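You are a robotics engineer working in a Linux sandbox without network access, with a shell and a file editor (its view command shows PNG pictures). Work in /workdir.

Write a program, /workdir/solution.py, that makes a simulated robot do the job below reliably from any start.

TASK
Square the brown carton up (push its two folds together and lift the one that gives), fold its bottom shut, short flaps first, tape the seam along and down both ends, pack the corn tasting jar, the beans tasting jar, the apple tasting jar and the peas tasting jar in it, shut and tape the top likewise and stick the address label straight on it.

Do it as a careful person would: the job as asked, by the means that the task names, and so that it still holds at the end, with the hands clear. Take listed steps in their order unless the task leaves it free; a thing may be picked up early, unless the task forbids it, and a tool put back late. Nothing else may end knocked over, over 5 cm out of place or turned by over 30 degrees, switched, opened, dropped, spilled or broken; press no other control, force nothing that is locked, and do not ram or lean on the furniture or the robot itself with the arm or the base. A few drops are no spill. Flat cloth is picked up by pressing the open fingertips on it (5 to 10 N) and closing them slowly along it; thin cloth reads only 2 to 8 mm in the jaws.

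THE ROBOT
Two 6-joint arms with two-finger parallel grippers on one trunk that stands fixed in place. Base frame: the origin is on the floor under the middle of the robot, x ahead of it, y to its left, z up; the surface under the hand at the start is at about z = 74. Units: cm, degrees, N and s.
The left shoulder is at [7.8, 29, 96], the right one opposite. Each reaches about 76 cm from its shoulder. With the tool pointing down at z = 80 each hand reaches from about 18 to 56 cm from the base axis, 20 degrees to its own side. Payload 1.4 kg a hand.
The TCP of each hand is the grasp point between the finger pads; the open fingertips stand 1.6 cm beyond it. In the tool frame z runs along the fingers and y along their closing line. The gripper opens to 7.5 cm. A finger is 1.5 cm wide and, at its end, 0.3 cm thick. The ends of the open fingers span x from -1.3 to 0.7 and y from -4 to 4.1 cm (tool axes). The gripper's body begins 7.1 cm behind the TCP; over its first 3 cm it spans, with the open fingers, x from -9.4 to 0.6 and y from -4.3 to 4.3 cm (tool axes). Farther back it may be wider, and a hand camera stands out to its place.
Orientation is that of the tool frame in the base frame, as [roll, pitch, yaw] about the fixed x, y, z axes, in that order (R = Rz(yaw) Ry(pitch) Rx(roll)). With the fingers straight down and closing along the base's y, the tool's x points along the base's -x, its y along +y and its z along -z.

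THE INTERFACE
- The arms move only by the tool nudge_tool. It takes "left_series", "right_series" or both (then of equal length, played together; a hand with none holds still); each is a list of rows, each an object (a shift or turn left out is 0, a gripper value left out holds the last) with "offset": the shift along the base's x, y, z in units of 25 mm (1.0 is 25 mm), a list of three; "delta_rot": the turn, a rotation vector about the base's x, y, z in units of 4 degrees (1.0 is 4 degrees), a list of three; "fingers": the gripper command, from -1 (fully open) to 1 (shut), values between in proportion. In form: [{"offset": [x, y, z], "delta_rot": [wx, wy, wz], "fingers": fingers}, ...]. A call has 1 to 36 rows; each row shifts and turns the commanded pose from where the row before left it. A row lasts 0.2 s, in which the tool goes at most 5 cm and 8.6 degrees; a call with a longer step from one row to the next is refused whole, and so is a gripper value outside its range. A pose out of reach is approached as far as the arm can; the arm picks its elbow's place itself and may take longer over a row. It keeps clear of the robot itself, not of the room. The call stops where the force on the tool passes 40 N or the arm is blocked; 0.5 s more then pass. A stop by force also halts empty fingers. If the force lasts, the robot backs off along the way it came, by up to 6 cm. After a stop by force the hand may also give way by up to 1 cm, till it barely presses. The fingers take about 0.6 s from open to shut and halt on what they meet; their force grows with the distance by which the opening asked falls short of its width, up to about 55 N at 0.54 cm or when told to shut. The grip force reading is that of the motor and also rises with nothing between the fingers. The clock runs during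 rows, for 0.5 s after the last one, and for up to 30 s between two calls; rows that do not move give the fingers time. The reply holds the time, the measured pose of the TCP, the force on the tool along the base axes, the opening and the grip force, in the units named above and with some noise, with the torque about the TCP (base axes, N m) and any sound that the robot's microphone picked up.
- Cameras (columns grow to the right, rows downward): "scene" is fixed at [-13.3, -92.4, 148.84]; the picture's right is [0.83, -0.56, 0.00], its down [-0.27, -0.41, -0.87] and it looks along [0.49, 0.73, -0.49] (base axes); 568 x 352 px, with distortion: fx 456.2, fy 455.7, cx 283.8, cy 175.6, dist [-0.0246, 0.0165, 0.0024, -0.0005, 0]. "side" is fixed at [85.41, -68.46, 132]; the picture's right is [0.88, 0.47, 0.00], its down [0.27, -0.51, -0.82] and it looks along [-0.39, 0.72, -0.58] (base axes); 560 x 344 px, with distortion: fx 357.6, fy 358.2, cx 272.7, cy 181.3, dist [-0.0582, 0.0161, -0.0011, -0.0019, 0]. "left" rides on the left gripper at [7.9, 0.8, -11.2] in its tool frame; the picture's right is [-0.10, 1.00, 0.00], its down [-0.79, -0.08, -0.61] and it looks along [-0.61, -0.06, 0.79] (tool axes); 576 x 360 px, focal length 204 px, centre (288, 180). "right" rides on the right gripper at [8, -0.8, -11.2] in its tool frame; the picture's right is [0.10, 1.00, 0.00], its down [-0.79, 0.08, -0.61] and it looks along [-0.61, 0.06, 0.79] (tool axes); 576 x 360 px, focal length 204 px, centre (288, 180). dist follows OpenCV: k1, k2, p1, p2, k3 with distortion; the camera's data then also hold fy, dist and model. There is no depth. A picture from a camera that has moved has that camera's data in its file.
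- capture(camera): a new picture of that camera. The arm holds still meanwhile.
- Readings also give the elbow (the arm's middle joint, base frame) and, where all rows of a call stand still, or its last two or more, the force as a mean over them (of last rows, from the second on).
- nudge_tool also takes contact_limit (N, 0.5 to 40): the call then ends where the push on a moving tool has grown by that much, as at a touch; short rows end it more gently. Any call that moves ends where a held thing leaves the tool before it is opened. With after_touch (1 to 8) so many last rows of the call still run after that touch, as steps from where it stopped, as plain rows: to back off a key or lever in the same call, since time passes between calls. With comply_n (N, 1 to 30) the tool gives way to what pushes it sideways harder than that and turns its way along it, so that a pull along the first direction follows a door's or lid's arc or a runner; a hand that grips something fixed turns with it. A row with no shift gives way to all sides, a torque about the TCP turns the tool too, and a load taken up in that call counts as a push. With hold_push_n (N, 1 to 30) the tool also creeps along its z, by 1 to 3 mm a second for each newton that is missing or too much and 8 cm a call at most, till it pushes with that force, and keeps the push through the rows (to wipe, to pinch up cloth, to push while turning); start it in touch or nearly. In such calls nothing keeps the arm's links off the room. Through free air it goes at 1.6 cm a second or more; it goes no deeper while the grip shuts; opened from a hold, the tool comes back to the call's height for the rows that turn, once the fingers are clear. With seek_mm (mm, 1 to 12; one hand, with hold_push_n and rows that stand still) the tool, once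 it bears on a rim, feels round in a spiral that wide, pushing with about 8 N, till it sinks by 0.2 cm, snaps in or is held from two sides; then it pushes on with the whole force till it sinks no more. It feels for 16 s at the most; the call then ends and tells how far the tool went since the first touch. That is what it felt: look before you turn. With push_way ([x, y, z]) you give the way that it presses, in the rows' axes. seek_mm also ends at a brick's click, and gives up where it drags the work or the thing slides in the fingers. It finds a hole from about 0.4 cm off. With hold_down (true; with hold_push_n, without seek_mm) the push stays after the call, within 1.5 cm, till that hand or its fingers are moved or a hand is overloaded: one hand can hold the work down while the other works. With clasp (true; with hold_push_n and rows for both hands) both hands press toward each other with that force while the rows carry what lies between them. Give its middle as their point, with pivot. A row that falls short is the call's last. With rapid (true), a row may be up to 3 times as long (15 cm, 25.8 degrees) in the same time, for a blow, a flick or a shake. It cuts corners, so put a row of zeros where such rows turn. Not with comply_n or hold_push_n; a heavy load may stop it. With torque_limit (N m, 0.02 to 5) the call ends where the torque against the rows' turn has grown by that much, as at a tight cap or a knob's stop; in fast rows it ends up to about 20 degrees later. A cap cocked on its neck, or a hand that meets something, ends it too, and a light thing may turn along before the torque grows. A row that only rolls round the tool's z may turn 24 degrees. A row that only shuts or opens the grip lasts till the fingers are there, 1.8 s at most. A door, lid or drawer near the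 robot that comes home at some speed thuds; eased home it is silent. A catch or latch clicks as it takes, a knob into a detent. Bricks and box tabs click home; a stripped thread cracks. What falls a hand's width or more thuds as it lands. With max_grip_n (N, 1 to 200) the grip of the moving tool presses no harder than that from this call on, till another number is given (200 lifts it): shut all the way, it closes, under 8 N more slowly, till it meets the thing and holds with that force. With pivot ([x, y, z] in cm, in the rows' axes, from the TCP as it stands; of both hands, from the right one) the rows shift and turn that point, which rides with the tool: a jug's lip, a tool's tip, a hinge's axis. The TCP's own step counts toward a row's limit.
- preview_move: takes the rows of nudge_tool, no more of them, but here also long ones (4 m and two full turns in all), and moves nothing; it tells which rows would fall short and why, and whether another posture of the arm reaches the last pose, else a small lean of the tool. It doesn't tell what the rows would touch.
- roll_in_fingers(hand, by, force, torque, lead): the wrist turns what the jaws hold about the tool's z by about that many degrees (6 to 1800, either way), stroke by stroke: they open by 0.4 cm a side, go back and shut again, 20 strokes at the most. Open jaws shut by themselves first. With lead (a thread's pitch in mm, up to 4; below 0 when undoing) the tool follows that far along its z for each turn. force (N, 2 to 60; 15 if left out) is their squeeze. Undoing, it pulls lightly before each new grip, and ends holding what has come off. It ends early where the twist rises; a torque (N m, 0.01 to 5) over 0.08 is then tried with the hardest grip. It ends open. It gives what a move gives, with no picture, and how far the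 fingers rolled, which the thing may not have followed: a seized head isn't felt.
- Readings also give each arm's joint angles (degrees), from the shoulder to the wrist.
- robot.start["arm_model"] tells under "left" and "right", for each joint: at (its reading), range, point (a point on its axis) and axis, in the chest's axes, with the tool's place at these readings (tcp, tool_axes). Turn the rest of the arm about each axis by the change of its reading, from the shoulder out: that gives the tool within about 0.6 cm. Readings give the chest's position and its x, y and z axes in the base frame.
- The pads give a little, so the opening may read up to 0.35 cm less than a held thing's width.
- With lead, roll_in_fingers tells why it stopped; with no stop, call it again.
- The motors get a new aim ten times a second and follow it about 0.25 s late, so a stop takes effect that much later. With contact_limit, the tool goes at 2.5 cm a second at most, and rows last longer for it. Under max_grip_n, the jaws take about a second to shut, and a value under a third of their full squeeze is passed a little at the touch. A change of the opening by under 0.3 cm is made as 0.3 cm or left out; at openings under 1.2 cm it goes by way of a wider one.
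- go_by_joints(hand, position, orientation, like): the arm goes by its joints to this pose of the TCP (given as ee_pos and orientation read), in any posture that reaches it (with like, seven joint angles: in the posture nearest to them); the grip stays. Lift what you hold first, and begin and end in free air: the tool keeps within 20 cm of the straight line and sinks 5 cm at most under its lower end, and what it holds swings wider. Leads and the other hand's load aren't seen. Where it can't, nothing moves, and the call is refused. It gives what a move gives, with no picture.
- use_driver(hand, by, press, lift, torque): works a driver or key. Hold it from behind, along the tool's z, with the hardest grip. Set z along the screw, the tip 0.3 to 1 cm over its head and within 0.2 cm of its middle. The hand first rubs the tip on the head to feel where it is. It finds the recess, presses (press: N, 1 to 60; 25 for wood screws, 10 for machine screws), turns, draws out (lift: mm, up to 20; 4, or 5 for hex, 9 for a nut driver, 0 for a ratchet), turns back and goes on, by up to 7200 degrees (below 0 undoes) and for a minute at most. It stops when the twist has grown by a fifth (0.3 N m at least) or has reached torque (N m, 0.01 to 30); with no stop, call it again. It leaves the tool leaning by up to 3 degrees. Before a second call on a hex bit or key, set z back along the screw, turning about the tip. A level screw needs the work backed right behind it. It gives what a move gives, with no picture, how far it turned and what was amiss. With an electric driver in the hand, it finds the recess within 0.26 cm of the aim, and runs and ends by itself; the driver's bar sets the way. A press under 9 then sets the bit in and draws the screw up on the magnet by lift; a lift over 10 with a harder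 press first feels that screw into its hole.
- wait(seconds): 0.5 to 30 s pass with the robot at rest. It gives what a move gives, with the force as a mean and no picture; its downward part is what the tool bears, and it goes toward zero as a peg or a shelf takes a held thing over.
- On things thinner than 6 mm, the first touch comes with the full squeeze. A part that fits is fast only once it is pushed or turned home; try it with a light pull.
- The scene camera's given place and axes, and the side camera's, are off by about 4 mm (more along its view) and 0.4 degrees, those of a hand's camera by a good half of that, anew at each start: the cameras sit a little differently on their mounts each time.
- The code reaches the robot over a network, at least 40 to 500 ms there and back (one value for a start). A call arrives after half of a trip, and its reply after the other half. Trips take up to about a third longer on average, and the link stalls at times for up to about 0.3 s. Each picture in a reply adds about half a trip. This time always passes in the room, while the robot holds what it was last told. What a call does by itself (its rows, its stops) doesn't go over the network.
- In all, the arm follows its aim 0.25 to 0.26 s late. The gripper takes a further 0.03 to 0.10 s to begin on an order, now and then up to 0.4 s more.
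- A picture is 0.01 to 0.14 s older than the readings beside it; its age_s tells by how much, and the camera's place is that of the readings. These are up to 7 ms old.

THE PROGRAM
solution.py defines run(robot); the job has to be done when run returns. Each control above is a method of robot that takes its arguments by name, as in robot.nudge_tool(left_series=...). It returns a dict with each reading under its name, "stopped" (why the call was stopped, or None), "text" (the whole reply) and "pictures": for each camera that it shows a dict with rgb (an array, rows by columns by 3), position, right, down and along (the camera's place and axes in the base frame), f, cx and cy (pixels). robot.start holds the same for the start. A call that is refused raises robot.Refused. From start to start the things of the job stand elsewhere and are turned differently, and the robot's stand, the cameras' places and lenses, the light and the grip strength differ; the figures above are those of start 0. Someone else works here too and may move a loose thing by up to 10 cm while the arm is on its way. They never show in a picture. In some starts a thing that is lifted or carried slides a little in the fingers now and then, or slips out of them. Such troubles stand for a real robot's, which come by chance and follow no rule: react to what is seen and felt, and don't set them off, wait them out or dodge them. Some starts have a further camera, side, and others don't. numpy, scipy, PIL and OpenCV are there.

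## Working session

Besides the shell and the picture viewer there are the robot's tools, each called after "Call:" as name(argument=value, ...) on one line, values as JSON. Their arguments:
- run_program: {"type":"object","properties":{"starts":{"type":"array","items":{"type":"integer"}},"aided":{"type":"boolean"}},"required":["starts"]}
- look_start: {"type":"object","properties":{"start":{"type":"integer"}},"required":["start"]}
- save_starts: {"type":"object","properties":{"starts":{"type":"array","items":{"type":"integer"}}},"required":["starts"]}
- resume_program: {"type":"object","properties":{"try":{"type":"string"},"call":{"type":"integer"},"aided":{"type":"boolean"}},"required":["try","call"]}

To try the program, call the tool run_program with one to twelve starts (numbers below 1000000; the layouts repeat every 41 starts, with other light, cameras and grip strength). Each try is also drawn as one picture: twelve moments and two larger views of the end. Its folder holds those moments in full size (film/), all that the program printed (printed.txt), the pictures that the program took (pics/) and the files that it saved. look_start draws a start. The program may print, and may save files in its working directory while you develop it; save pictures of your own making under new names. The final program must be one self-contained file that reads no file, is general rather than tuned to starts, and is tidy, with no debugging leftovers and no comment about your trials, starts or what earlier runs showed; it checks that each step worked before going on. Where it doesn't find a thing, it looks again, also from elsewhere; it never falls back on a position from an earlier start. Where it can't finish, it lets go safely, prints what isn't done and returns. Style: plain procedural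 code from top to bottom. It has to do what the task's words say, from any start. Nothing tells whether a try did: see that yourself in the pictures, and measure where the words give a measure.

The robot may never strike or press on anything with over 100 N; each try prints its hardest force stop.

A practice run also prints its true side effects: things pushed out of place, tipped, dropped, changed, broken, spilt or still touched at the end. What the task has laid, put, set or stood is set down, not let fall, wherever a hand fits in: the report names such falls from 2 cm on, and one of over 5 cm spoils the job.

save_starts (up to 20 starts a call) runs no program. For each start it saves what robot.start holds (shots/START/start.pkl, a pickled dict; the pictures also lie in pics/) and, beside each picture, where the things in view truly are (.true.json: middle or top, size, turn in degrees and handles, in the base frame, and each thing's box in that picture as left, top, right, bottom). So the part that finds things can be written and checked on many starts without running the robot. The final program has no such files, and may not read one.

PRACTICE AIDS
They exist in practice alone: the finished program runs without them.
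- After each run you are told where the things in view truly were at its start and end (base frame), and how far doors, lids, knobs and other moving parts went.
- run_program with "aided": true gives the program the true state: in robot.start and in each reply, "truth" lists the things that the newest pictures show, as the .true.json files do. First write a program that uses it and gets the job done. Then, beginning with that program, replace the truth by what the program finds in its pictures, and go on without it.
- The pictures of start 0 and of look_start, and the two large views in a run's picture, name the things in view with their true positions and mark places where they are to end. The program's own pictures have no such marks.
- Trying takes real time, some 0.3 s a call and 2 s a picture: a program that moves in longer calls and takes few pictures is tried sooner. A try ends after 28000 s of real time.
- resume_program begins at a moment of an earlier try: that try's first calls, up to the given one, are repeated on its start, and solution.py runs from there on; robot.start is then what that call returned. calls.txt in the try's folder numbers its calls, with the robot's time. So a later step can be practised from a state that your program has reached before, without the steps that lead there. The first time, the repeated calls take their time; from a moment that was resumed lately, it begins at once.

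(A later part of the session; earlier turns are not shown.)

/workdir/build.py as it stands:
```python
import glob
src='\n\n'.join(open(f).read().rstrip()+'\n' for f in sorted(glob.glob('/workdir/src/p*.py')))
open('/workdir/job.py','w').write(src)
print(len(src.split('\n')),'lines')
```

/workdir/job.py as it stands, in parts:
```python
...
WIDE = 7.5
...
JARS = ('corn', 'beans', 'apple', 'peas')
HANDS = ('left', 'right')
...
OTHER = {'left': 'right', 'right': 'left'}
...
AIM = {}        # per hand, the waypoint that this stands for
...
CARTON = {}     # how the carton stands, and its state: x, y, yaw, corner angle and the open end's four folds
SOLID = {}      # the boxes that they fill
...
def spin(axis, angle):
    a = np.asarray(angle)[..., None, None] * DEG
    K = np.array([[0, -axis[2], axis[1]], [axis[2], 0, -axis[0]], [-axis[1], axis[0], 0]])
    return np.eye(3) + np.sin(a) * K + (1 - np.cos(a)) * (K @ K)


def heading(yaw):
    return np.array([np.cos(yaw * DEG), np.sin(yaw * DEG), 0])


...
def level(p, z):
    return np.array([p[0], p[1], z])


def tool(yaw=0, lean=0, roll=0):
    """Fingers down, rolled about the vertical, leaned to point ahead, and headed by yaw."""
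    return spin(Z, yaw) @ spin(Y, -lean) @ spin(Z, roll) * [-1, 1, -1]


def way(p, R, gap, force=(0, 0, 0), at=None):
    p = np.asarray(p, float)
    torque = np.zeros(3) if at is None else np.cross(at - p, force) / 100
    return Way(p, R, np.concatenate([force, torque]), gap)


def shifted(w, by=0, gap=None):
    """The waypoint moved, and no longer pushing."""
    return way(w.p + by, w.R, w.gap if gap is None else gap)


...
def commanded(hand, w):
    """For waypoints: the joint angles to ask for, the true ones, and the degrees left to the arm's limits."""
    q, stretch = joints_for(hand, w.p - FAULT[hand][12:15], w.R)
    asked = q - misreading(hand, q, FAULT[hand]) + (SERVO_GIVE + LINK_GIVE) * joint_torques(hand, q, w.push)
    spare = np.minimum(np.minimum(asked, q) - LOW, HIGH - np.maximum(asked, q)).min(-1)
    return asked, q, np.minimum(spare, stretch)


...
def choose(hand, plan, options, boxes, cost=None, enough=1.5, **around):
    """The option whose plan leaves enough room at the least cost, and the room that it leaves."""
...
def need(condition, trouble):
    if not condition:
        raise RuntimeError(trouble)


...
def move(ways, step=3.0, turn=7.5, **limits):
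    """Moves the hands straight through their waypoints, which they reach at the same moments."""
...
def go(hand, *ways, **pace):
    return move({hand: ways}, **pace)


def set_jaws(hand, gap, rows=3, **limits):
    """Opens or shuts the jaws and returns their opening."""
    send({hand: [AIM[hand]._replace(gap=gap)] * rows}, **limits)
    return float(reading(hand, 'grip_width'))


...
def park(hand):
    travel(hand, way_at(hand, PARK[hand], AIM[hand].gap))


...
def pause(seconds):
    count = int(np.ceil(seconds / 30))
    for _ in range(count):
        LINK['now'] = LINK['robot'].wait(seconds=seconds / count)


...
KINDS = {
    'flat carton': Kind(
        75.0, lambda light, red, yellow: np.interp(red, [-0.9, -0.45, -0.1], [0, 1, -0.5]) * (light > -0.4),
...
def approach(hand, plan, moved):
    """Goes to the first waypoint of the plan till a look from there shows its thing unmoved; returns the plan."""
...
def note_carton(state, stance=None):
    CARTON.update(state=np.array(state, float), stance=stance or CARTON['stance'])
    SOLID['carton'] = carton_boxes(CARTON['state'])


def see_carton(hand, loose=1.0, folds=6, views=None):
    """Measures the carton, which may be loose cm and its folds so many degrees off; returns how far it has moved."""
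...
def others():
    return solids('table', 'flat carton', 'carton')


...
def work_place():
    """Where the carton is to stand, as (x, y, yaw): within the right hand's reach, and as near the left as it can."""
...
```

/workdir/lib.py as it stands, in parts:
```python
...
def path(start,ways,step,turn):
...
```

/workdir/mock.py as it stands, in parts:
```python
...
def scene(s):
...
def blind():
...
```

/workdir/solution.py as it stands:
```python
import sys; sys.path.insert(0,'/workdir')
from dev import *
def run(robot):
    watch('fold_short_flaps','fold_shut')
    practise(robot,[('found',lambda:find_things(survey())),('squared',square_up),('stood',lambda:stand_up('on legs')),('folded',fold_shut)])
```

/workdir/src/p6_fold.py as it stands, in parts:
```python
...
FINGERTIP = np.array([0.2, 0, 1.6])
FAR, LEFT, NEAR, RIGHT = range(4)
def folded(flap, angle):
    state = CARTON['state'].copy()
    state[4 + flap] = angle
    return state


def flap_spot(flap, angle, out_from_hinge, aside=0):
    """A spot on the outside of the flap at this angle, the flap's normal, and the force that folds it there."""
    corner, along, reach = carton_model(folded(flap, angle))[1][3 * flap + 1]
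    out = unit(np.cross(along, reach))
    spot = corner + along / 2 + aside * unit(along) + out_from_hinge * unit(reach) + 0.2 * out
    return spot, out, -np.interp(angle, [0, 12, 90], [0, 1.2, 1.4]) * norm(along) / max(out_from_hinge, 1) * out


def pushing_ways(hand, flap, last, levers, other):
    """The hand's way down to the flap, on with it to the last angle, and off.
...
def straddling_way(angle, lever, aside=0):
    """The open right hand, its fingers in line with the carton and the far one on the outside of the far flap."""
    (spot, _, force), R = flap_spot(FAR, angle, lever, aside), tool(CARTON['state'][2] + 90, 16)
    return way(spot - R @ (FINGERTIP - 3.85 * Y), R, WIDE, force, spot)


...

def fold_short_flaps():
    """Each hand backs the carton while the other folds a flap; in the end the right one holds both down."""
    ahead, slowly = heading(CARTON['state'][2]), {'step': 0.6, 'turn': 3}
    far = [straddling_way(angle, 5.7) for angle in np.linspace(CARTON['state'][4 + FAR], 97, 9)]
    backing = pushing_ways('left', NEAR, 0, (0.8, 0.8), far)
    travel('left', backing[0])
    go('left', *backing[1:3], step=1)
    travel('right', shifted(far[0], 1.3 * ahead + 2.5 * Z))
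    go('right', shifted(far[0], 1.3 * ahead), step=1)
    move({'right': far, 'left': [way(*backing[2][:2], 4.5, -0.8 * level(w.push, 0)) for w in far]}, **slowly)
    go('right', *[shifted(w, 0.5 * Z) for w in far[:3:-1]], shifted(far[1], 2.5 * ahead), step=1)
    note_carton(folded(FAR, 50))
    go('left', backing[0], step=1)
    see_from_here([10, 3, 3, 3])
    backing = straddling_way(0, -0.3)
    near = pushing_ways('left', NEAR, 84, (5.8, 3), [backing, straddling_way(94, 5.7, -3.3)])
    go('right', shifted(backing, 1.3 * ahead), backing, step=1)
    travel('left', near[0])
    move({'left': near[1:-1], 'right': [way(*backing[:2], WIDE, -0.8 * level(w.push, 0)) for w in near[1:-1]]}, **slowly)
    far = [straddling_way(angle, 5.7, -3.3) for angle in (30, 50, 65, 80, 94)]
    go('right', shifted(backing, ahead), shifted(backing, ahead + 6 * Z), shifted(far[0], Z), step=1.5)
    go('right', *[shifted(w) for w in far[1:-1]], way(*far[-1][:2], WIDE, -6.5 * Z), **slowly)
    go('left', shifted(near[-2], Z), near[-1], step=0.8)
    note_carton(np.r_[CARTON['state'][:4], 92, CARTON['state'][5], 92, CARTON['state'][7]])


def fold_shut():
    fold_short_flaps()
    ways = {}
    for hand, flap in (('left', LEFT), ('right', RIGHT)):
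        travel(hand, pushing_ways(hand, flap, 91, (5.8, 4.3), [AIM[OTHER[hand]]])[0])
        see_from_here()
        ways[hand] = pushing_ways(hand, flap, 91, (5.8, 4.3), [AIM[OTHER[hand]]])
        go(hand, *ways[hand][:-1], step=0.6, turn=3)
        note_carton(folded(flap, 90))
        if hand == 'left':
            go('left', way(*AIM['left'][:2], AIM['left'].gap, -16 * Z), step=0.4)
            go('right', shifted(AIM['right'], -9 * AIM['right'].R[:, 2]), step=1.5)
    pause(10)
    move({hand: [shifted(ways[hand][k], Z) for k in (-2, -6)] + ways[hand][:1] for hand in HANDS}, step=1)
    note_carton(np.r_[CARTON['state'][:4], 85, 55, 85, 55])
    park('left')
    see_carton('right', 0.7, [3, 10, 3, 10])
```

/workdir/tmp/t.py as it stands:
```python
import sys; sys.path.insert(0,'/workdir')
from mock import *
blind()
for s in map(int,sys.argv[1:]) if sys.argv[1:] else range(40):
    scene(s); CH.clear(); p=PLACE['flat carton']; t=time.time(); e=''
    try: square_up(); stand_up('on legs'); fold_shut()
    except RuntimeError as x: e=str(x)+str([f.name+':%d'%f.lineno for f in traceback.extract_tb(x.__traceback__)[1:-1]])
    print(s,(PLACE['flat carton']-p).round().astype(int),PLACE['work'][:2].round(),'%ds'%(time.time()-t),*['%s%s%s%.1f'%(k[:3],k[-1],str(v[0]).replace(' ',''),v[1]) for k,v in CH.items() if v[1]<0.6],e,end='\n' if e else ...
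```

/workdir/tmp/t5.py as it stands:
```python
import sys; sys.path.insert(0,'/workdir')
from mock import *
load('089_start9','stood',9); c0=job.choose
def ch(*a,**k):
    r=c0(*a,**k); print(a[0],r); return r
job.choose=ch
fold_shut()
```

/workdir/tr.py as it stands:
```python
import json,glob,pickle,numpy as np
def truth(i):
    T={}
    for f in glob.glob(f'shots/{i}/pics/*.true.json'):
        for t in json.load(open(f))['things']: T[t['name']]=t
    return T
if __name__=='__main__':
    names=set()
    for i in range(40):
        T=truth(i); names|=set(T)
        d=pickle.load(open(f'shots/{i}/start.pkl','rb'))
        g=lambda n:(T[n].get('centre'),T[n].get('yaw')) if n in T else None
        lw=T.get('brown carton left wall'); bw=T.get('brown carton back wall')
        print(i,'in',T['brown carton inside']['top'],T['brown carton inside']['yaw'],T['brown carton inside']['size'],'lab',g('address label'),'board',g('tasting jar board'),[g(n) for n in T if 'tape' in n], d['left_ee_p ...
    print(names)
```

Call:
resume_program(try="089_start9", call=91, aided=true)

```text
start 9: the program ran to its end; ended at 260 s after 58 calls; force stops 0; side effects: none; picture: runs/096_start9/film.png
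truly, at the start (base frame, cm): corn tasting jar middle [33.4, 30.4, 77.9], turned -100.0 degrees; brown carton inside top [35.9, -7.3, 81.1], turned -117.0 degrees; beans tasting jar middle [31.9, 21.5, 77.9], turned -100.0 degrees; apple tasting jar middle [41.9, 28.9, 77.9], turned -100.0 degrees; peas tasting jar middle [40.4, 20.1, 77.9], turned -100.0 degrees; address label middle [51.4, 14.8, 81.5], turned -93.0 degrees; brown carton left bottom flap middle [33.9, -3.1, 74.8], turned to 0.0 degrees (shut 90.0, open 0.0); brown carton front bottom flap middle [32.3, -5.4, 74.2], turned to 0.0 degrees (shut 90.0, open 0.0); brown carton left wall middle [40.7, -6.6, 74.8], turned to 2.0 degrees (shut 90.0, open 0.0); brown carton back bottom flap middle [26.1, -17.4, 75.0], turned to 0.0 degrees (shut 90.0, open 0.0); brown carton right bottom flap middle [25.2, -20.1, 74.4], turned to -0.0 degrees (shut 90.0, open 0.0); brown carton back wall middle [33.3, -21.1, 75.0], turned to 178.0 degrees (shut 90.0, open 0.0); tasting jar board middle [36.9, 25.2, 74.4], turned -100.0 degrees; brown carton left top flap middle [47.4, -10.1, 74.8], turned to 0.0 degrees (shut 90.0, open 0.0); brown carton front top flap middle [46.5, -12.7, 74.2], turned to 0.0 degrees (shut 90.0, open 0.0); brown carton right wall middle [32.0, -23.6, 74.4], turned to 2.0 degrees (shut 90.0, open 0.0)
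truly, at the end (base frame, cm): brown carton middle [39.2, -2.8, 85.3], turned 154.0 degrees; corn tasting jar middle [33.4, 30.4, 77.9], turned -100.0 degrees; beans tasting jar middle [31.9, 21.5, 77.9], turned -100.0 degrees; apple tasting jar middle [41.9, 28.9, 77.9], turned -100.0 degrees; peas tasting jar middle [40.4, 20.1, 77.9], turned -100.0 degrees; address label middle [51.4, 14.8, 81.5], turned -93.0 degrees; brown carton back bottom flap middle [32.5, -14.9, 93.4], turned to -1.2 degrees (shut 90.0, open 0.0); brown carton right bottom flap middle [29.7, -6.0, 91.3], turned to 58.5 degrees (shut 90.0, open 0.0); brown carton back wall middle [32.5, -14.9, 85.4], turned to 93.2 degrees (shut 90.0, open 0.0); brown carton left bottom flap middle [42.0, -11.6, 91.4], turned to 57.5 degrees (shut 90.0, open 0.0); brown carton front bottom flap middle [39.2, -2.7, 93.3], turned to -0.9 degrees (shut 90.0, open 0.0); brown carton right wall middle [27.1, -4.6, 85.4], turned to 86.8 degrees (shut 90.0, open 0.0); brown carton left wall middle [44.5, -13.1, 85.4], turned to 86.8 degrees (shut 90.0, open 0.0); brown carton back top flap middle [32.4, -15.0, 77.4], turned to -0.9 degrees (shut 90.0, open 0.0); brown carton right top flap middle [27.1, -4.6, 77.8], turned to -0.1 degrees (shut 90.0, open 0.0); tasting jar board middle [36.9, 25.2, 74.4], turned -100.0 degrees
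truly, parts that move: brown carton left bottom flap turns from 90 (shut) to 0 (open) degrees: 0 at the start, 0 to 97.9 on the way, 57.5 at the end; brown carton front bottom flap turns from 90 (shut) to 0 (open) degrees: 0 at the start, -1.4 to 0 on the way, -0.9 at the end; brown carton left wall turns from 90 (shut) to 0 (open) degrees: 2 at the start, 2 to 90.1 on the way, 86.8 at the end; brown carton back bottom flap turns from 90 (shut) to 0 (open) degrees: 0 at the start, -4.9 to 0 on the way, -1.2 at the end; brown carton right bottom flap turns from 90 (shut) to 0 (open) degrees: -0 at the start, -0 to 98.7 on the way, 58.5 at the end; brown carton back wall turns from 90 (shut) to 0 (open) degrees: 178 at the start, 89.9 to 178 on the way, 93.2 at the end; brown carton left top flap turns from 90 (shut) to 0 (open) degrees: 0 at the start, 0 to 0 on the way, -0 at the end; brown carton front top flap turns from 90 (shut) to 0 (open) degrees: 0 at the start, 0 to 19.7 on the way, 8.7 at the end
l[-9.9 0.1 5.1] F[-1 1 0] | d0.1 0.1 0.1 r0 0 0 s89 0 0 0 -5
r[6.9 0.1 9.9] F[0 1 1] | d0.1 0.1 0.1 r0 0 0 s89 0 0 0 -5
r[0.5 0.3 3.9] F[-1 0 2] l[-10.1 -0.1  5. ] F[-1 -1 0] | d-0.0 0.2 0.1 r0 0 1 s88 95 0 2 -5
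r[7. 0.1 9.9] F[-1 -1 -1] | d0.0 0.3 0.0 r0 0 2 s88 48 0 2 -5
l[-11.7 -0.1  6.8] F[2 -1 0] | d0.0 0.3 0.1 r0 0 1 s88 48 0 2 -5
see 0.48 n110 t178 est 36.8 -7.2 y-27 s88 47 -1 -3 -4 | true d-0.0 0.1 0.1 r0 0 1 s88 48 0 2 -5
r[6. 0.2 3.9] F[2 2 0] | d-0.1 0.0 0.1 r0 0 1 s88 48 0 2 -5
l[-6.2 -0.3 5.7] F[-2 0 8] r[6.3 0.2 4. ] F[1 -1 1] | d0.2 -0.1 0.1 r0 0 3 s86 48 0 82 -5
r[2.8 -3. 10.2] F[2 2 0] | d0.2 -0.1 0.1 r0 0 3 s86 48 0 82 -5
r[0.2 -3.  3.9] F[0 0 3] | d0.2 -0.1 0.1 r0 0 3 s87 95 -1 97 -5
l[-10.4 -0.2  7.1] F[1 -1 -1] | d0.2 -0.1 0.1 r0 0 3 s87 95 -1 97 -5
see 0.42 n126 t206 est 37.0 -7.3 y-24 s87 94 -4 94 -4 | true d-0.1 -0.1 0.1 r0 0 0 s87 96 -1 97 -5
l[-0.2 3.9 3.1] F[-3 2 0] | d-0.4 -4.0 0.0 r0 0 -2 s89 98 -1 99 -5
l[-2.  4.4 0.9] F[0 -1 0] | d-0.4 -3.6 0.1 r0 0 -1 s89 98 -1 99 -5
r[-0.5 -5.3 12.5] F[1 0 -1] | d-0.4 -3.6 0.1 r0 0 -1 s89 58 -1 59 -5
see 0.40 n137 t222 est 35.3 -10.7 y-26 s89 95 93 93 -6 | true d-0.1 0.2 0.1 r0 0 1 s89 58 -1 59 -5
r[-1.7 -4.3 3.4] F[-1 -21 20] | d-0.2 2.9 -0.2 r-2 1 -1 s86 58 0 59 -1
l[0.1 13.2 11.8] F[0 1 -1] r[-0.2 -9.3 11.8] F[-1 1 0] | d-0.4 1.9 0.0 r0 0 1 s86 58 -1 58 -1
see 0.39 n148 t255 est 35.8 -9.0 y-25 s86 84 52 87 39 | true d0.0 0.1 0.0 r0 0 0 s86 58 -1 58 -1
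== folded n149 t259
```

```bash
cd /workdir; python3 - <<'E'
s=open('/workdir/src/p6_fold.py').read()
a=s.index('def fold_shut'); 
s=s[:a]+'''def pinching_ways():
    """The left hand's way to the near corner of the left flap, round with it till it traps the short flaps, and off."""
    def plan(lean, aside):
        ways = []
        for angle in np.linspace(CARTON['state'][4 + LEFT], 56, 5):
            (spot, out, _), R = flap_spot(LEFT, angle, 4.6, aside), spin(heading(yaw), angle) @ tool(yaw, lean)
            ways.append(way(spot - 0.2 * out, R, 0, -1.5 * Z))
        before, after = (shifted(w, -6 * w.R[:, 2], 3) for w in (ways[0], ways[-1]))
        return [before, shifted(ways[0], gap=3)] + ways + [after]

    yaw = CARTON['state'][2]
    return plan(*choose('left', plan, product(range(45, 96, 5), (5.5, 7.3)), others(), other=[AIM['right']])[0])


def push_shut(hand, flap):
    ways = approach(hand, lambda: pushing_ways(hand, flap, 90, (5.8, 4.3), [AIM[OTHER[hand]]]), see_from_here)
    go(hand, *ways[1:-1], way(*ways[-2][:2], ways[-2].gap, -14 * Z), step=0.6, turn=3)
    note_carton(folded(flap, 90))
    return ways


def fold_shut():
    fold_short_flaps()
    pinch = approach('left', pinching_ways, see_from_here)
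    go('left', pinch[1], step=1.2)
    need(set_jaws('left', 0, 6, max_grip_n=40) > 0.12, 'a long flap is not gripped')
    go('left', *pinch[2:-1], step=0.6, turn=4)
    note_carton(folded(LEFT, 54))
    go('right', shifted(AIM['right'], -9 * AIM['right'].R[:, 2]), step=1.5)
    ways = {'right': push_shut('right', RIGHT)}
    set_jaws('left', 3, max_grip_n=200)
    go('left', pinch[-1], step=1.2)
    note_carton(folded(LEFT, 30))
    ways['left'] = push_shut('left', LEFT)
    pause(10)
    move({hand: [shifted(ways[hand][k], Z) for k in (-2, -5, 1)] for hand in HANDS}, step=1)
    note_carton(np.r_[CARTON['state'][:4], 85, 55, 85, 55])
    park('left')
    see_carton('right', 0.7, [3, 10, 3, 10])
'''
open('/workdir/src/p6_fold.py','w').write(s)
E
python3 build.py; python3 tmp/t5.py; cat > tmp/t4.py <<'E'
import sys; sys.path.insert(0,'/workdir')
from mock import *
blind()
for s,dy in ((9,0),(9,-8),(9,8),(21,0),(37,0)):
  for st in ('on legs','upright'):
    scene(s); del SOLID['flat carton']; note_carton(np.r_[work_place()+dy*Z,90,0,0,0,0],st); L=[]; c0=job.choose
    if st=='upright':
        for j in JARS: del SOLID[j]
    def ch(*a,**k):
        r=c0(*a,**k); L.append('%s%s%.1f'%(a[0][0],str(r[0]).replace(' ',''),r[1])); return r
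    job.choose=ch; e=''
    try: fold_shut()
    except RuntimeError as x: e=str(x)+str([f.name+':%d'%f.lineno for f in traceback.extract_tb(x.__traceback__)[1:-1]])
    job.choose=c0; print(s,dy,st,*dict.fromkeys(L),e)
E
python3 tmp/t4.py
```

```text
1404 lines
left ((0, 58, 0), np.float64(0.6855515596655923))
left ((0, 62, -9), np.float64(0.9881693872315771))
left ((75, 7.3), np.float64(0.9146506903157805))
left ((75, 7.3), np.float64(0.9146506903157805))
right ((0, 54, 0), np.float64(2.557190750130851))
right ((0, 54, 0), np.float64(2.557190750130851))
left ((0, 70, 18), np.float64(1.6755535812115439))
left ((0, 70, 18), np.float64(1.6755535812115439))
right ((0, 55, 0), np.float64(3.9422111577246826))
9 0 on legs l(0,58,0)1.0 l(0,70,-18)1.6 l(85,7.3)1.5 r(0,54,0)2.6 l(0,28,-30,50)3.1 r(0,55,0)3.7 
9 0 upright l(0,70,-27)1.1 l(15,66,-9)1.3 l(70,7.3)0.5 r(0,54,0)2.6 l(0,20,-30,50)3.1 r(0,55,0)3.7 
9 -8 on legs l(0,66,0)1.7 l(0,70,-18)1.6 l(80,7.3)1.2 r(0,54,0)2.6 l(0,28,-10,50)2.9 r(0,55,0)4.2 
9 -8 upright l(0,66,0)1.7 l(0,70,-18)1.6 l(70,7.3)0.5 r(0,54,0)2.6 l(0,20,-10,50)2.4 r(0,55,0)4.2 
9 8 on legs l(0,58,0)1.0 l(0,70,-18)1.6 l(85,7.3)1.6 r(0,54,0)2.6 l(0,58,0)2.1 r(0,55,0)3.4 
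9 8 upright l(30,58,0)-0.3 l(30,70,-18)1.2 l(70,7.3)0.5 r(0,54,0)2.6 l(0,54,0)2.0 r(0,55,0)3.4 
21 0 on legs l(0,66,0)1.7 a place is out of the right hand's reach['fold_shut:1387', 'fold_short_flaps:1346', 'travel:409']
21 0 upright l(0,66,0)1.7 l(0,70,-18)1.6 l(75,7.3)0.9 r(0,54,0)2.6 l(0,44,-10,70)2.4 r(0,55,0)3.3 
37 0 on legs l(0,66,0)1.7 a place is out of the right hand's reach['fold_shut:1387', 'fold_short_flaps:1346', 'travel:409']
37 0 upright l(0,66,0)1.7 l(0,70,-18)1.6 l(75,7.3)0.9 r(0,54,0)2.6 l(0,36,10,70)2.5 r(0,55,0)3.2 
```

```bash
cd /workdir; python3 - <<'E'
s=open('/workdir/src/p6_fold.py').read()
s=s.replace('''    (spot, _, force), R = flap_spot(FAR, angle, lever, aside), tool(CARTON['state'][2] + 90, 16)
    return way(spot - R @ (FINGERTIP - 3.85 * Y), R, WIDE, force, spot)
''','''    (spot, _, force), left = flap_spot(FAR, angle, lever, aside), CARTON['state'][2] + 90
    for R in spin(heading(left), np.arange(0, -44, -3)) @ tool(left, 16):
        w = way(spot - R @ (FINGERTIP - 3.85 * Y), R, WIDE, force, spot)
        if commanded('right', shifted(w, 1.5 * Z + 1.5 * heading(left - 90)))[2] > 3:
            break
    return w
''').replace("shifted(far[0], 1.3 * ahead + 2.5 * Z)","shifted(far[0], 1.3 * ahead + 2 * Z)").replace("shifted(backing, ahead + 6 * Z), shifted(far[0], Z)","shifted(straddling_way(10, 6), ahead), shifted(far[0], Z)")
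open('/workdir/src/p6_fold.py','w').write(s)
E
python3 build.py; python3 tmp/t4.py | cut -c1-14,100-
```

```text
1408 lines
9 0 on legs l(
9 0 upright l(
9 -8 on legs l
9 -8 upright l
9 8 on legs l(
9 8 upright l(
21 0 on legs l
21 0 upright l
37 0 on legs l
37 0 upright l
```

Call:
resume_program(try="089_start9", call=91, aided=true)

```text
start 9: the program ran to its end; ended at 245 s after 67 calls; force stops 0; side effects: none; picture: runs/097_start9/film.png
truly, at the start (base frame, cm): corn tasting jar middle [33.4, 30.4, 77.9], turned -100.0 degrees; brown carton inside top [35.9, -7.3, 81.1], turned -117.0 degrees; beans tasting jar middle [31.9, 21.5, 77.9], turned -100.0 degrees; apple tasting jar middle [41.9, 28.9, 77.9], turned -100.0 degrees; peas tasting jar middle [40.4, 20.1, 77.9], turned -100.0 degrees; address label middle [51.4, 14.8, 81.5], turned -93.0 degrees; brown carton left bottom flap middle [33.9, -3.1, 74.8], turned to 0.0 degrees (shut 90.0, open 0.0); brown carton front bottom flap middle [32.3, -5.4, 74.2], turned to 0.0 degrees (shut 90.0, open 0.0); brown carton left wall middle [40.7, -6.6, 74.8], turned to 2.0 degrees (shut 90.0, open 0.0); brown carton back bottom flap middle [26.1, -17.4, 75.0], turned to 0.0 degrees (shut 90.0, open 0.0); brown carton right bottom flap middle [25.2, -20.1, 74.4], turned to -0.0 degrees (shut 90.0, open 0.0); brown carton back wall middle [33.3, -21.1, 75.0], turned to 178.0 degrees (shut 90.0, open 0.0); tasting jar board middle [36.9, 25.2, 74.4], turned -100.0 degrees; brown carton left top flap middle [47.4, -10.1, 74.8], turned to 0.0 degrees (shut 90.0, open 0.0); brown carton front top flap middle [46.5, -12.7, 74.2], turned to 0.0 degrees (shut 90.0, open 0.0); brown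 carton right wall middle [32.0, -23.6, 74.4], turned to 2.0 degrees (shut 90.0, open 0.0)
truly, at the end (base frame, cm): brown carton middle [33.1, 6.4, 85.4], turned -172.0 degrees; apple tasting jar middle [41.9, 28.9, 77.9], turned -100.0 degrees; peas tasting jar middle [40.4, 20.1, 77.9], turned -100.0 degrees; address label middle [51.4, 14.8, 81.5], turned -93.0 degrees; brown carton back wall middle [34.5, -7.4, 85.4], turned to 92.4 degrees (shut 90.0, open 0.0); brown carton back bottom flap middle [34.5, -7.3, 93.4], turned to 2.2 degrees (shut 90.0, open 0.0); brown carton left bottom flap middle [40.0, 0.5, 89.7], turned to 87.6 degrees (shut 90.0, open 0.0); brown carton front bottom flap middle [33.3, 4.8, 93.0], turned to 28.0 degrees (shut 90.0, open 0.0); brown carton right bottom flap middle [27.6, -1.5, 90.2], turned to 79.3 degrees (shut 90.0, open 0.0); brown carton back top flap middle [34.5, -7.3, 77.4], turned to 0.8 degrees (shut 90.0, open 0.0); brown carton left wall middle [43.4, 0.9, 85.4], turned to 87.6 degrees (shut 90.0, open 0.0); brown carton right wall middle [24.2, -1.9, 85.4], turned to 87.6 degrees (shut 90.0, open 0.0); brown carton right top flap middle [24.2, -1.9, 77.8], turned to 0.1 degrees (shut 90.0, open 0.0); brown carton left top flap middle [43.4, 0.9, 77.8], turned to -0.0 degrees (shut 90.0, open 0.0); label feeder middle [54.7, 14.6, 77.7], turned -93.0 degrees; red tape gun middle [37.7, -43.5, 76.9], turned -2.0 degrees
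truly, parts that move: brown carton left bottom flap turns from 90 (shut) to 0 (open) degrees: 0 at the start, 0 to 96.1 on the way, 87.6 at the end; brown carton front bottom flap turns from 90 (shut) to 0 (open) degrees: 0 at the start, -1.6 to 58.7 on the way, 28 at the end; brown carton left wall turns from 90 (shut) to 0 (open) degrees: 2 at the start, 2 to 90.1 on the way, 87.6 at the end; brown carton back bottom flap turns from 90 (shut) to 0 (open) degrees: 0 at the start, -5.3 to 2.5 on the way, 2.2 at the end; brown carton right bottom flap turns from 90 (shut) to 0 (open) degrees: -0 at the start, -0 to 97.6 on the way, 79.3 at the end; brown carton back wall turns from 90 (shut) to 0 (open) degrees: 178 at the start, 89.9 to 178 on the way, 92.4 at the end; brown carton left top flap turns from 90 (shut) to 0 (open) degrees: 0 at the start, 0 to 0 on the way, -0 at the end; brown carton front top flap turns from 90 (shut) to 0 (open) degrees: 0 at the start, 0 to 0.6 on the way, 0.6 at the end
l[-9.9 0.1 5.1] F[-1 1 0] | d0.1 0.1 0.1 r0 0 0 s89 0 0 0 -5
r[6.9 0.1 9.9] F[0 2 1] | d0.1 0.1 0.1 r0 0 0 s89 0 0 0 -5
r[0.5 0.3 3.8] F[0 2 2] l[-10.  0.  5.1] F[-1 0 0] | d-0.0 0.3 0.0 r0 0 1 s88 96 0 2 -5
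r[7. 0.1 9.9] F[-2 -2 -1] | d0.0 0.3 0.0 r0 0 2 s88 48 0 2 -5
l[-11.6 -0.2  6.8] F[0 1 -1] | d0.0 0.3 0.1 r0 0 2 s88 48 0 2 -5
see 0.48 n110 t178 est 36.8 -7.2 y-26 s88 47 -1 -3 -4 | true d0.0 0.1 0.1 r0 0 1 s88 48 0 2 -5
r[6. 0.1 3.9] F[1 2 1] | d-0.1 0.1 0.1 r0 0 1 s88 48 0 2 -5
l[-6.1 -0.4 5.9] F[-1 0 8] r[6.3 0.2 4. ] F[0 -1 0] | d0.2 -0.2 0.1 r0 0 3 s86 48 0 79 -5
r[2.9 -3.1 10.2] F[2 1 1] | d0.2 -0.2 0.1 r0 0 3 s86 48 0 79 -5
r[0.2 -3.1 3.8] F[1 0 4] | d0.2 -0.2 0.1 r0 0 3 s87 96 -1 97 -5
l[-10.4 -0.2  7.2] F[1 -1 -2] | d0.2 -0.2 0.1 r0 0 3 s87 96 -1 97 -5
see 0.42 n126 t202 est 36.9 -7.4 y-23 s87 95 -3 91 -4 | true d-0.1 -0.1 0.1 r0 0 0 s87 96 -1 97 -5
l[-5.5 7.2 8.7] F[-1 0 0] | d-0.0 -0.1 0.1 r0 0 0 s87 96 -1 97 -5
l[-5.5 3.3 7. ] F[-3 2 2] | d0.1 -0.3 0.1 r0 0 1 s87 96 55 98 -5
r[-0.6 -5.4 12.6] F[0 0 -2] | d0.1 -0.3 0.1 r0 0 1 s87 89 55 85 -5
see 0.47 n143 t219 est 36.9 -7.9 y-23 s88 85 55 91 -2 | true d0.0 0.2 0.1 r0 0 0 s87 89 55 85 -5
r[-1. -3.6 3.8] F[2 -12 19] | d-0.5 4.2 0.3 r2 -1 8 s87 89 59 86 2
l[-11.5  3.1  8.1] F[1 1 0] | d-5.0 4.2 0.1 r0 0 39 s87 88 38 82 2
see 0.21 n156 t241 est 36.9 -7.9 y-23 s88 85 30 91 90 | true d-3.1 7.4 0.1 r0 0 31 s87 88 28 79 2
FAILED folded n156 RuntimeError('the carton is not as it should be') [('push_shut', 1384), ('approach', 987), ('see_from_here', 1340), ('see', 57), ('see_carton', 1036), ('need', 289)]
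end n158 t241 est 36.9 -7.9 y-23 s88 85 30 91 90 | true d-3.1 7.4 0.1 r0 0 31 s87 88 28 79 2
```

```bash
cd /workdir; python3 - <<'E'
s=open('/workdir/src/p6_fold.py').read()
s=s.replace("[0, 1.2, 1.4]","[0, 1.5, 1.6]")
s=s.replace('''def fold_short_flaps():''','''def push_backed(hand, ways, at):
    """The hand goes through the waypoints while the other one meets their level push at that point."""
    still = AIM[OTHER[hand]]
    backing = [still._replace(push=still.push + way(*still[:2], 0, -0.85 * level(w.push, 0), at).push) for w in ways]
    move({hand: ways, OTHER[hand]: backing}, step=0.6, turn=3)


def fold_short_flaps():''')
s=s.replace("    move({'right': far, 'left': [way(*backing[2][:2], 4.5, -0.8 * level(w.push, 0)) for w in far]}, **slowly)","    push_backed('right', far, backing[2].p)")
s=s.replace("    move({'left': near[1:-1], 'right': [way(*backing[:2], WIDE, -0.8 * level(w.push, 0)) for w in near[1:-1]]}, **slowly)","    push_backed('left', near[1:-1], backing.p)")
s=s.replace("ahead, slowly = heading(CARTON['state'][2]), {'step': 0.6, 'turn': 3}","ahead = heading(CARTON['state'][2])").replace("**slowly","step=0.6, turn=3")
s=s.replace("    go(hand, *ways[1:-1], way(*ways[-2][:2], ways[-2].gap, -14 * Z), step=0.6, turn=3)\n","    push_backed(hand, ways[1:-1] + [way(*ways[-2][:2], ways[-2].gap, -14 * Z)], flap_spot(LEFT, 0, 0)[0])\n")
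open('/workdir/src/p6_fold.py','w').write(s)
E
python3 build.py; python3 tmp/t5.py >/dev/null; sed -i "s/watch(.*)/watch('fold_shut',every=3)/; s/('folded',fold_shut)/('short',fold_short_flaps),('folded',fold_long_flaps)/; s/'fold_shut'/'fold_long_flaps'/" solution.py; sed -i 's/^def fold_shut():/def fold_long_flaps():/; /^    fold_short_flaps()$/d' src/p6_fold.py; sed -i 's/fold_shut()/fold_short_flaps(); fold_long_flaps()/' tmp/t.py tmp/t4.py tmp/t5.py; python3 build.py; python3 tmp/t5.py | tail -1
```

```text
1415 lines
1414 lines
right ((0, 55, 0), np.float64(3.9422111577246826))
```

Call:
resume_program(try="089_start9", call=91, aided=true)

```text
start 9: the program ran to its end; ended at 283 s after 95 calls; force stops 0; side effects: none; picture: runs/098_start9/film.png
truly, at the start (base frame, cm): corn tasting jar middle [33.4, 30.4, 77.9], turned -100.0 degrees; brown carton inside top [35.9, -7.3, 81.1], turned -117.0 degrees; beans tasting jar middle [31.9, 21.5, 77.9], turned -100.0 degrees; apple tasting jar middle [41.9, 28.9, 77.9], turned -100.0 degrees; peas tasting jar middle [40.4, 20.1, 77.9], turned -100.0 degrees; address label middle [51.4, 14.8, 81.5], turned -93.0 degrees; brown carton left bottom flap middle [33.9, -3.1, 74.8], turned to 0.0 degrees (shut 90.0, open 0.0); brown carton front bottom flap middle [32.3, -5.4, 74.2], turned to 0.0 degrees (shut 90.0, open 0.0); brown carton left wall middle [40.7, -6.6, 74.8], turned to 2.0 degrees (shut 90.0, open 0.0); brown carton back bottom flap middle [26.1, -17.4, 75.0], turned to 0.0 degrees (shut 90.0, open 0.0); brown carton right bottom flap middle [25.2, -20.1, 74.4], turned to -0.0 degrees (shut 90.0, open 0.0); brown carton back wall middle [33.3, -21.1, 75.0], turned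 to 178.0 degrees (shut 90.0, open 0.0); tasting jar board middle [36.9, 25.2, 74.4], turned -100.0 degrees; brown carton left top flap middle [47.4, -10.1, 74.8], turned to 0.0 degrees (shut 90.0, open 0.0); brown carton front top flap middle [46.5, -12.7, 74.2], turned to 0.0 degrees (shut 90.0, open 0.0); brown carton right wall middle [32.0, -23.6, 74.4], turned to 2.0 degrees (shut 90.0, open 0.0)
truly, at the end (base frame, cm): brown carton middle [39.7, -1.0, 85.4], turned 161.0 degrees; corn tasting jar middle [33.4, 30.4, 77.9], turned -100.0 degrees; beans tasting jar middle [31.9, 21.5, 77.9], turned -100.0 degrees; apple tasting jar middle [41.9, 28.9, 77.9], turned -100.0 degrees; peas tasting jar middle [40.4, 20.1, 77.9], turned -100.0 degrees; address label middle [51.4, 14.8, 81.5], turned -93.0 degrees; brown carton back bottom flap middle [36.0, -11.6, 92.1], turned to 51.5 degrees (shut 90.0, open 0.0); brown carton right bottom flap middle [31.5, -5.5, 89.8], turned to 86.7 degrees (shut 90.0, open 0.0); brown carton front bottom flap middle [38.8, -3.6, 92.1], turned to 51.5 degrees (shut 90.0, open 0.0); brown carton back wall middle [35.1, -14.1, 85.4], turned to 90.1 degrees (shut 90.0, open 0.0); brown carton left bottom flap middle [43.3, -9.7, 89.8], turned to 86.7 degrees (shut 90.0, open 0.0); brown carton right wall middle [28.3, -4.4, 85.4], turned to 89.9 degrees (shut 90.0, open 0.0); brown carton left wall middle [46.6, -10.8, 85.4], turned to 89.9 degrees (shut 90.0, open 0.0); brown carton back top flap middle [35.2, -14.0, 77.4], turned to 1.8 degrees (shut 90.0, open 0.0); brown carton right top flap middle [28.3, -4.4, 77.8], turned to 0.1 degrees (shut 90.0, open 0.0); tasting jar board middle [36.9, 25.2, 74.4], turned -100.0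 degrees
truly, parts that move: brown carton left bottom flap turns from 90 (shut) to 0 (open) degrees: 0 at the start, 0 to 96 on the way, 86.7 at the end; brown carton front bottom flap turns from 90 (shut) to 0 (open) degrees: 0 at the start, -0.3 to 90.4 on the way, 51.5 at the end; brown carton left wall turns from 90 (shut) to 0 (open) degrees: 2 at the start, 2 to 90.4 on the way, 89.9 at the end; brown carton back bottom flap turns from 90 (shut) to 0 (open) degrees: 0 at the start, -4.9 to 90.3 on the way, 51.5 at the end; brown carton right bottom flap turns from 90 (shut) to 0 (open) degrees: -0 at the start, -0 to 97.6 on the way, 86.7 at the end; brown carton back wall turns from 90 (shut) to 0 (open) degrees: 178 at the start, 89.6 to 178 on the way, 90.1 at the end; brown carton left top flap turns from 90 (shut) to 0 (open) degrees: 0 at the start, 0 to 0 on the way, -0 at the end; brown carton front top flap turns from 90 (shut) to 0 (open) degrees: 0 at the start, 0 to 9.2 on the way, 9.2 at the end
see 0.47 n102 t177 est 36.8 -7.3 y-27 s89 46 -1 -3 -3 | true d-0.0 0.1 0.1 r0 0 1 s88 48 0 2 -5
== short n109 t198
see 0.42 n114 t201 est 36.8 -7.4 y-24 s87 95 -2 91 -4 | true d0.0 -0.1 0.1 r0 0 0 s87 96 0 97 -5
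l[-5.6 7.1 8.8] F[-2 1 0] | d0.1 -0.1 0.1 r0 0 0 s87 96 0 97 -5
l[-5.6 5.  8.5] F[-1 0 2] | d0.0 -0.3 0.1 r0 0 1 s87 96 26 98 -5
l[-5.6 3.3 7. ] F[-2 1 2] | d0.1 -0.4 0.1 r0 0 1 s87 96 55 98 -5
r[-0.3 -5.5 12.5] F[0 -1 -1] | d0.1 -0.4 0.1 r0 0 1 s87 89 55 85 -5
see 0.47 n131 t218 est 36.8 -7.8 y-24 s87 94 56 92 -3 | true d-0.0 0.1 0.1 r0 0 0 s87 89 56 85 -5
r[-0.4 -6.2 10.3] F[1 -2 0] l[-5.8 3.8 6.9] F[-1 3 1] | d0.1 0.4 0.1 r0 0 1 s87 89 56 86 8
r[-0.6 -3.3 8.7] F[1 -5 4] l[-5.9 4.4 6.9] F[0 2 0] | d0.1 1.0 0.1 r0 0 2 s88 88 57 86 33
r[-0.4 -1.2 7.6] F[0 -10 20] l[-6.1 5.1 6.7] F[-3 6 0] | d0.1 1.9 0.0 r0 0 3 s89 87 58 87 52
r[-0.4 -0.7 7.3] F[1 -11 30] l[-6.2 5.4 6.6] F[-3 8 1] | d0.2 2.3 -0.0 r0 0 4 s90 87 59 88 53
l[-11.4  2.6  7.9] F[1 1 -1] | d0.4 0.8 0.0 r0 0 6 s90 90 32 90 90
see 0.41 n151 t242 est 37.6 -7.1 y-20 s92 89 33 90 90 | true d-0.1 -0.1 0.1 r0 0 3 s90 90 32 90 90
see 0.42 n156 t245 est 37.6 -7.1 y-20 s92 89 33 90 90 | true d-0.1 -0.1 0.1 r0 0 3 s90 90 32 90 90
l[-0.4 3.1 9. ] F[1 2 3] r[-1.2 -2.7 5.2] F[-1 -1 10] | d-0.1 -0.3 0.0 r0 0 3 s90 90 45 90 90
l[-0.4 1.9 7.7] F[-2 1 4] r[-1.3 -2.6 5.2] F[0 0 12] | d-0.0 -0.4 0.0 r0 0 3 s90 90 63 90 90
l[-0.4 2.3 5.6] F[0 1 5] r[-1.2 -2.8 5.3] F[1 0 13] | d-0.1 -0.1 0.1 r0 0 3 s90 90 88 90 90
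l[-0.5 1.8 5.4] F[0 -1 15] r[-1.1 -2.7 5.3] F[0 1 13] | d-0.1 -0.1 0.1 r0 0 3 s90 90 90 90 90
l[-0.3 5.7 10.7] F[-1 0 0] r[-1.4 -10.  11.3] F[-1 1 -1] | d0.0 -0.5 0.1 r0 0 1 s89 87 52 87 52
see 0.48 n185 t281 est 37.4 -7.6 y-19 s90 86 51 85 49 | true d0.0 -0.0 0.1 r0 0 0 s89 87 52 87 52
== folded n186 t283
```

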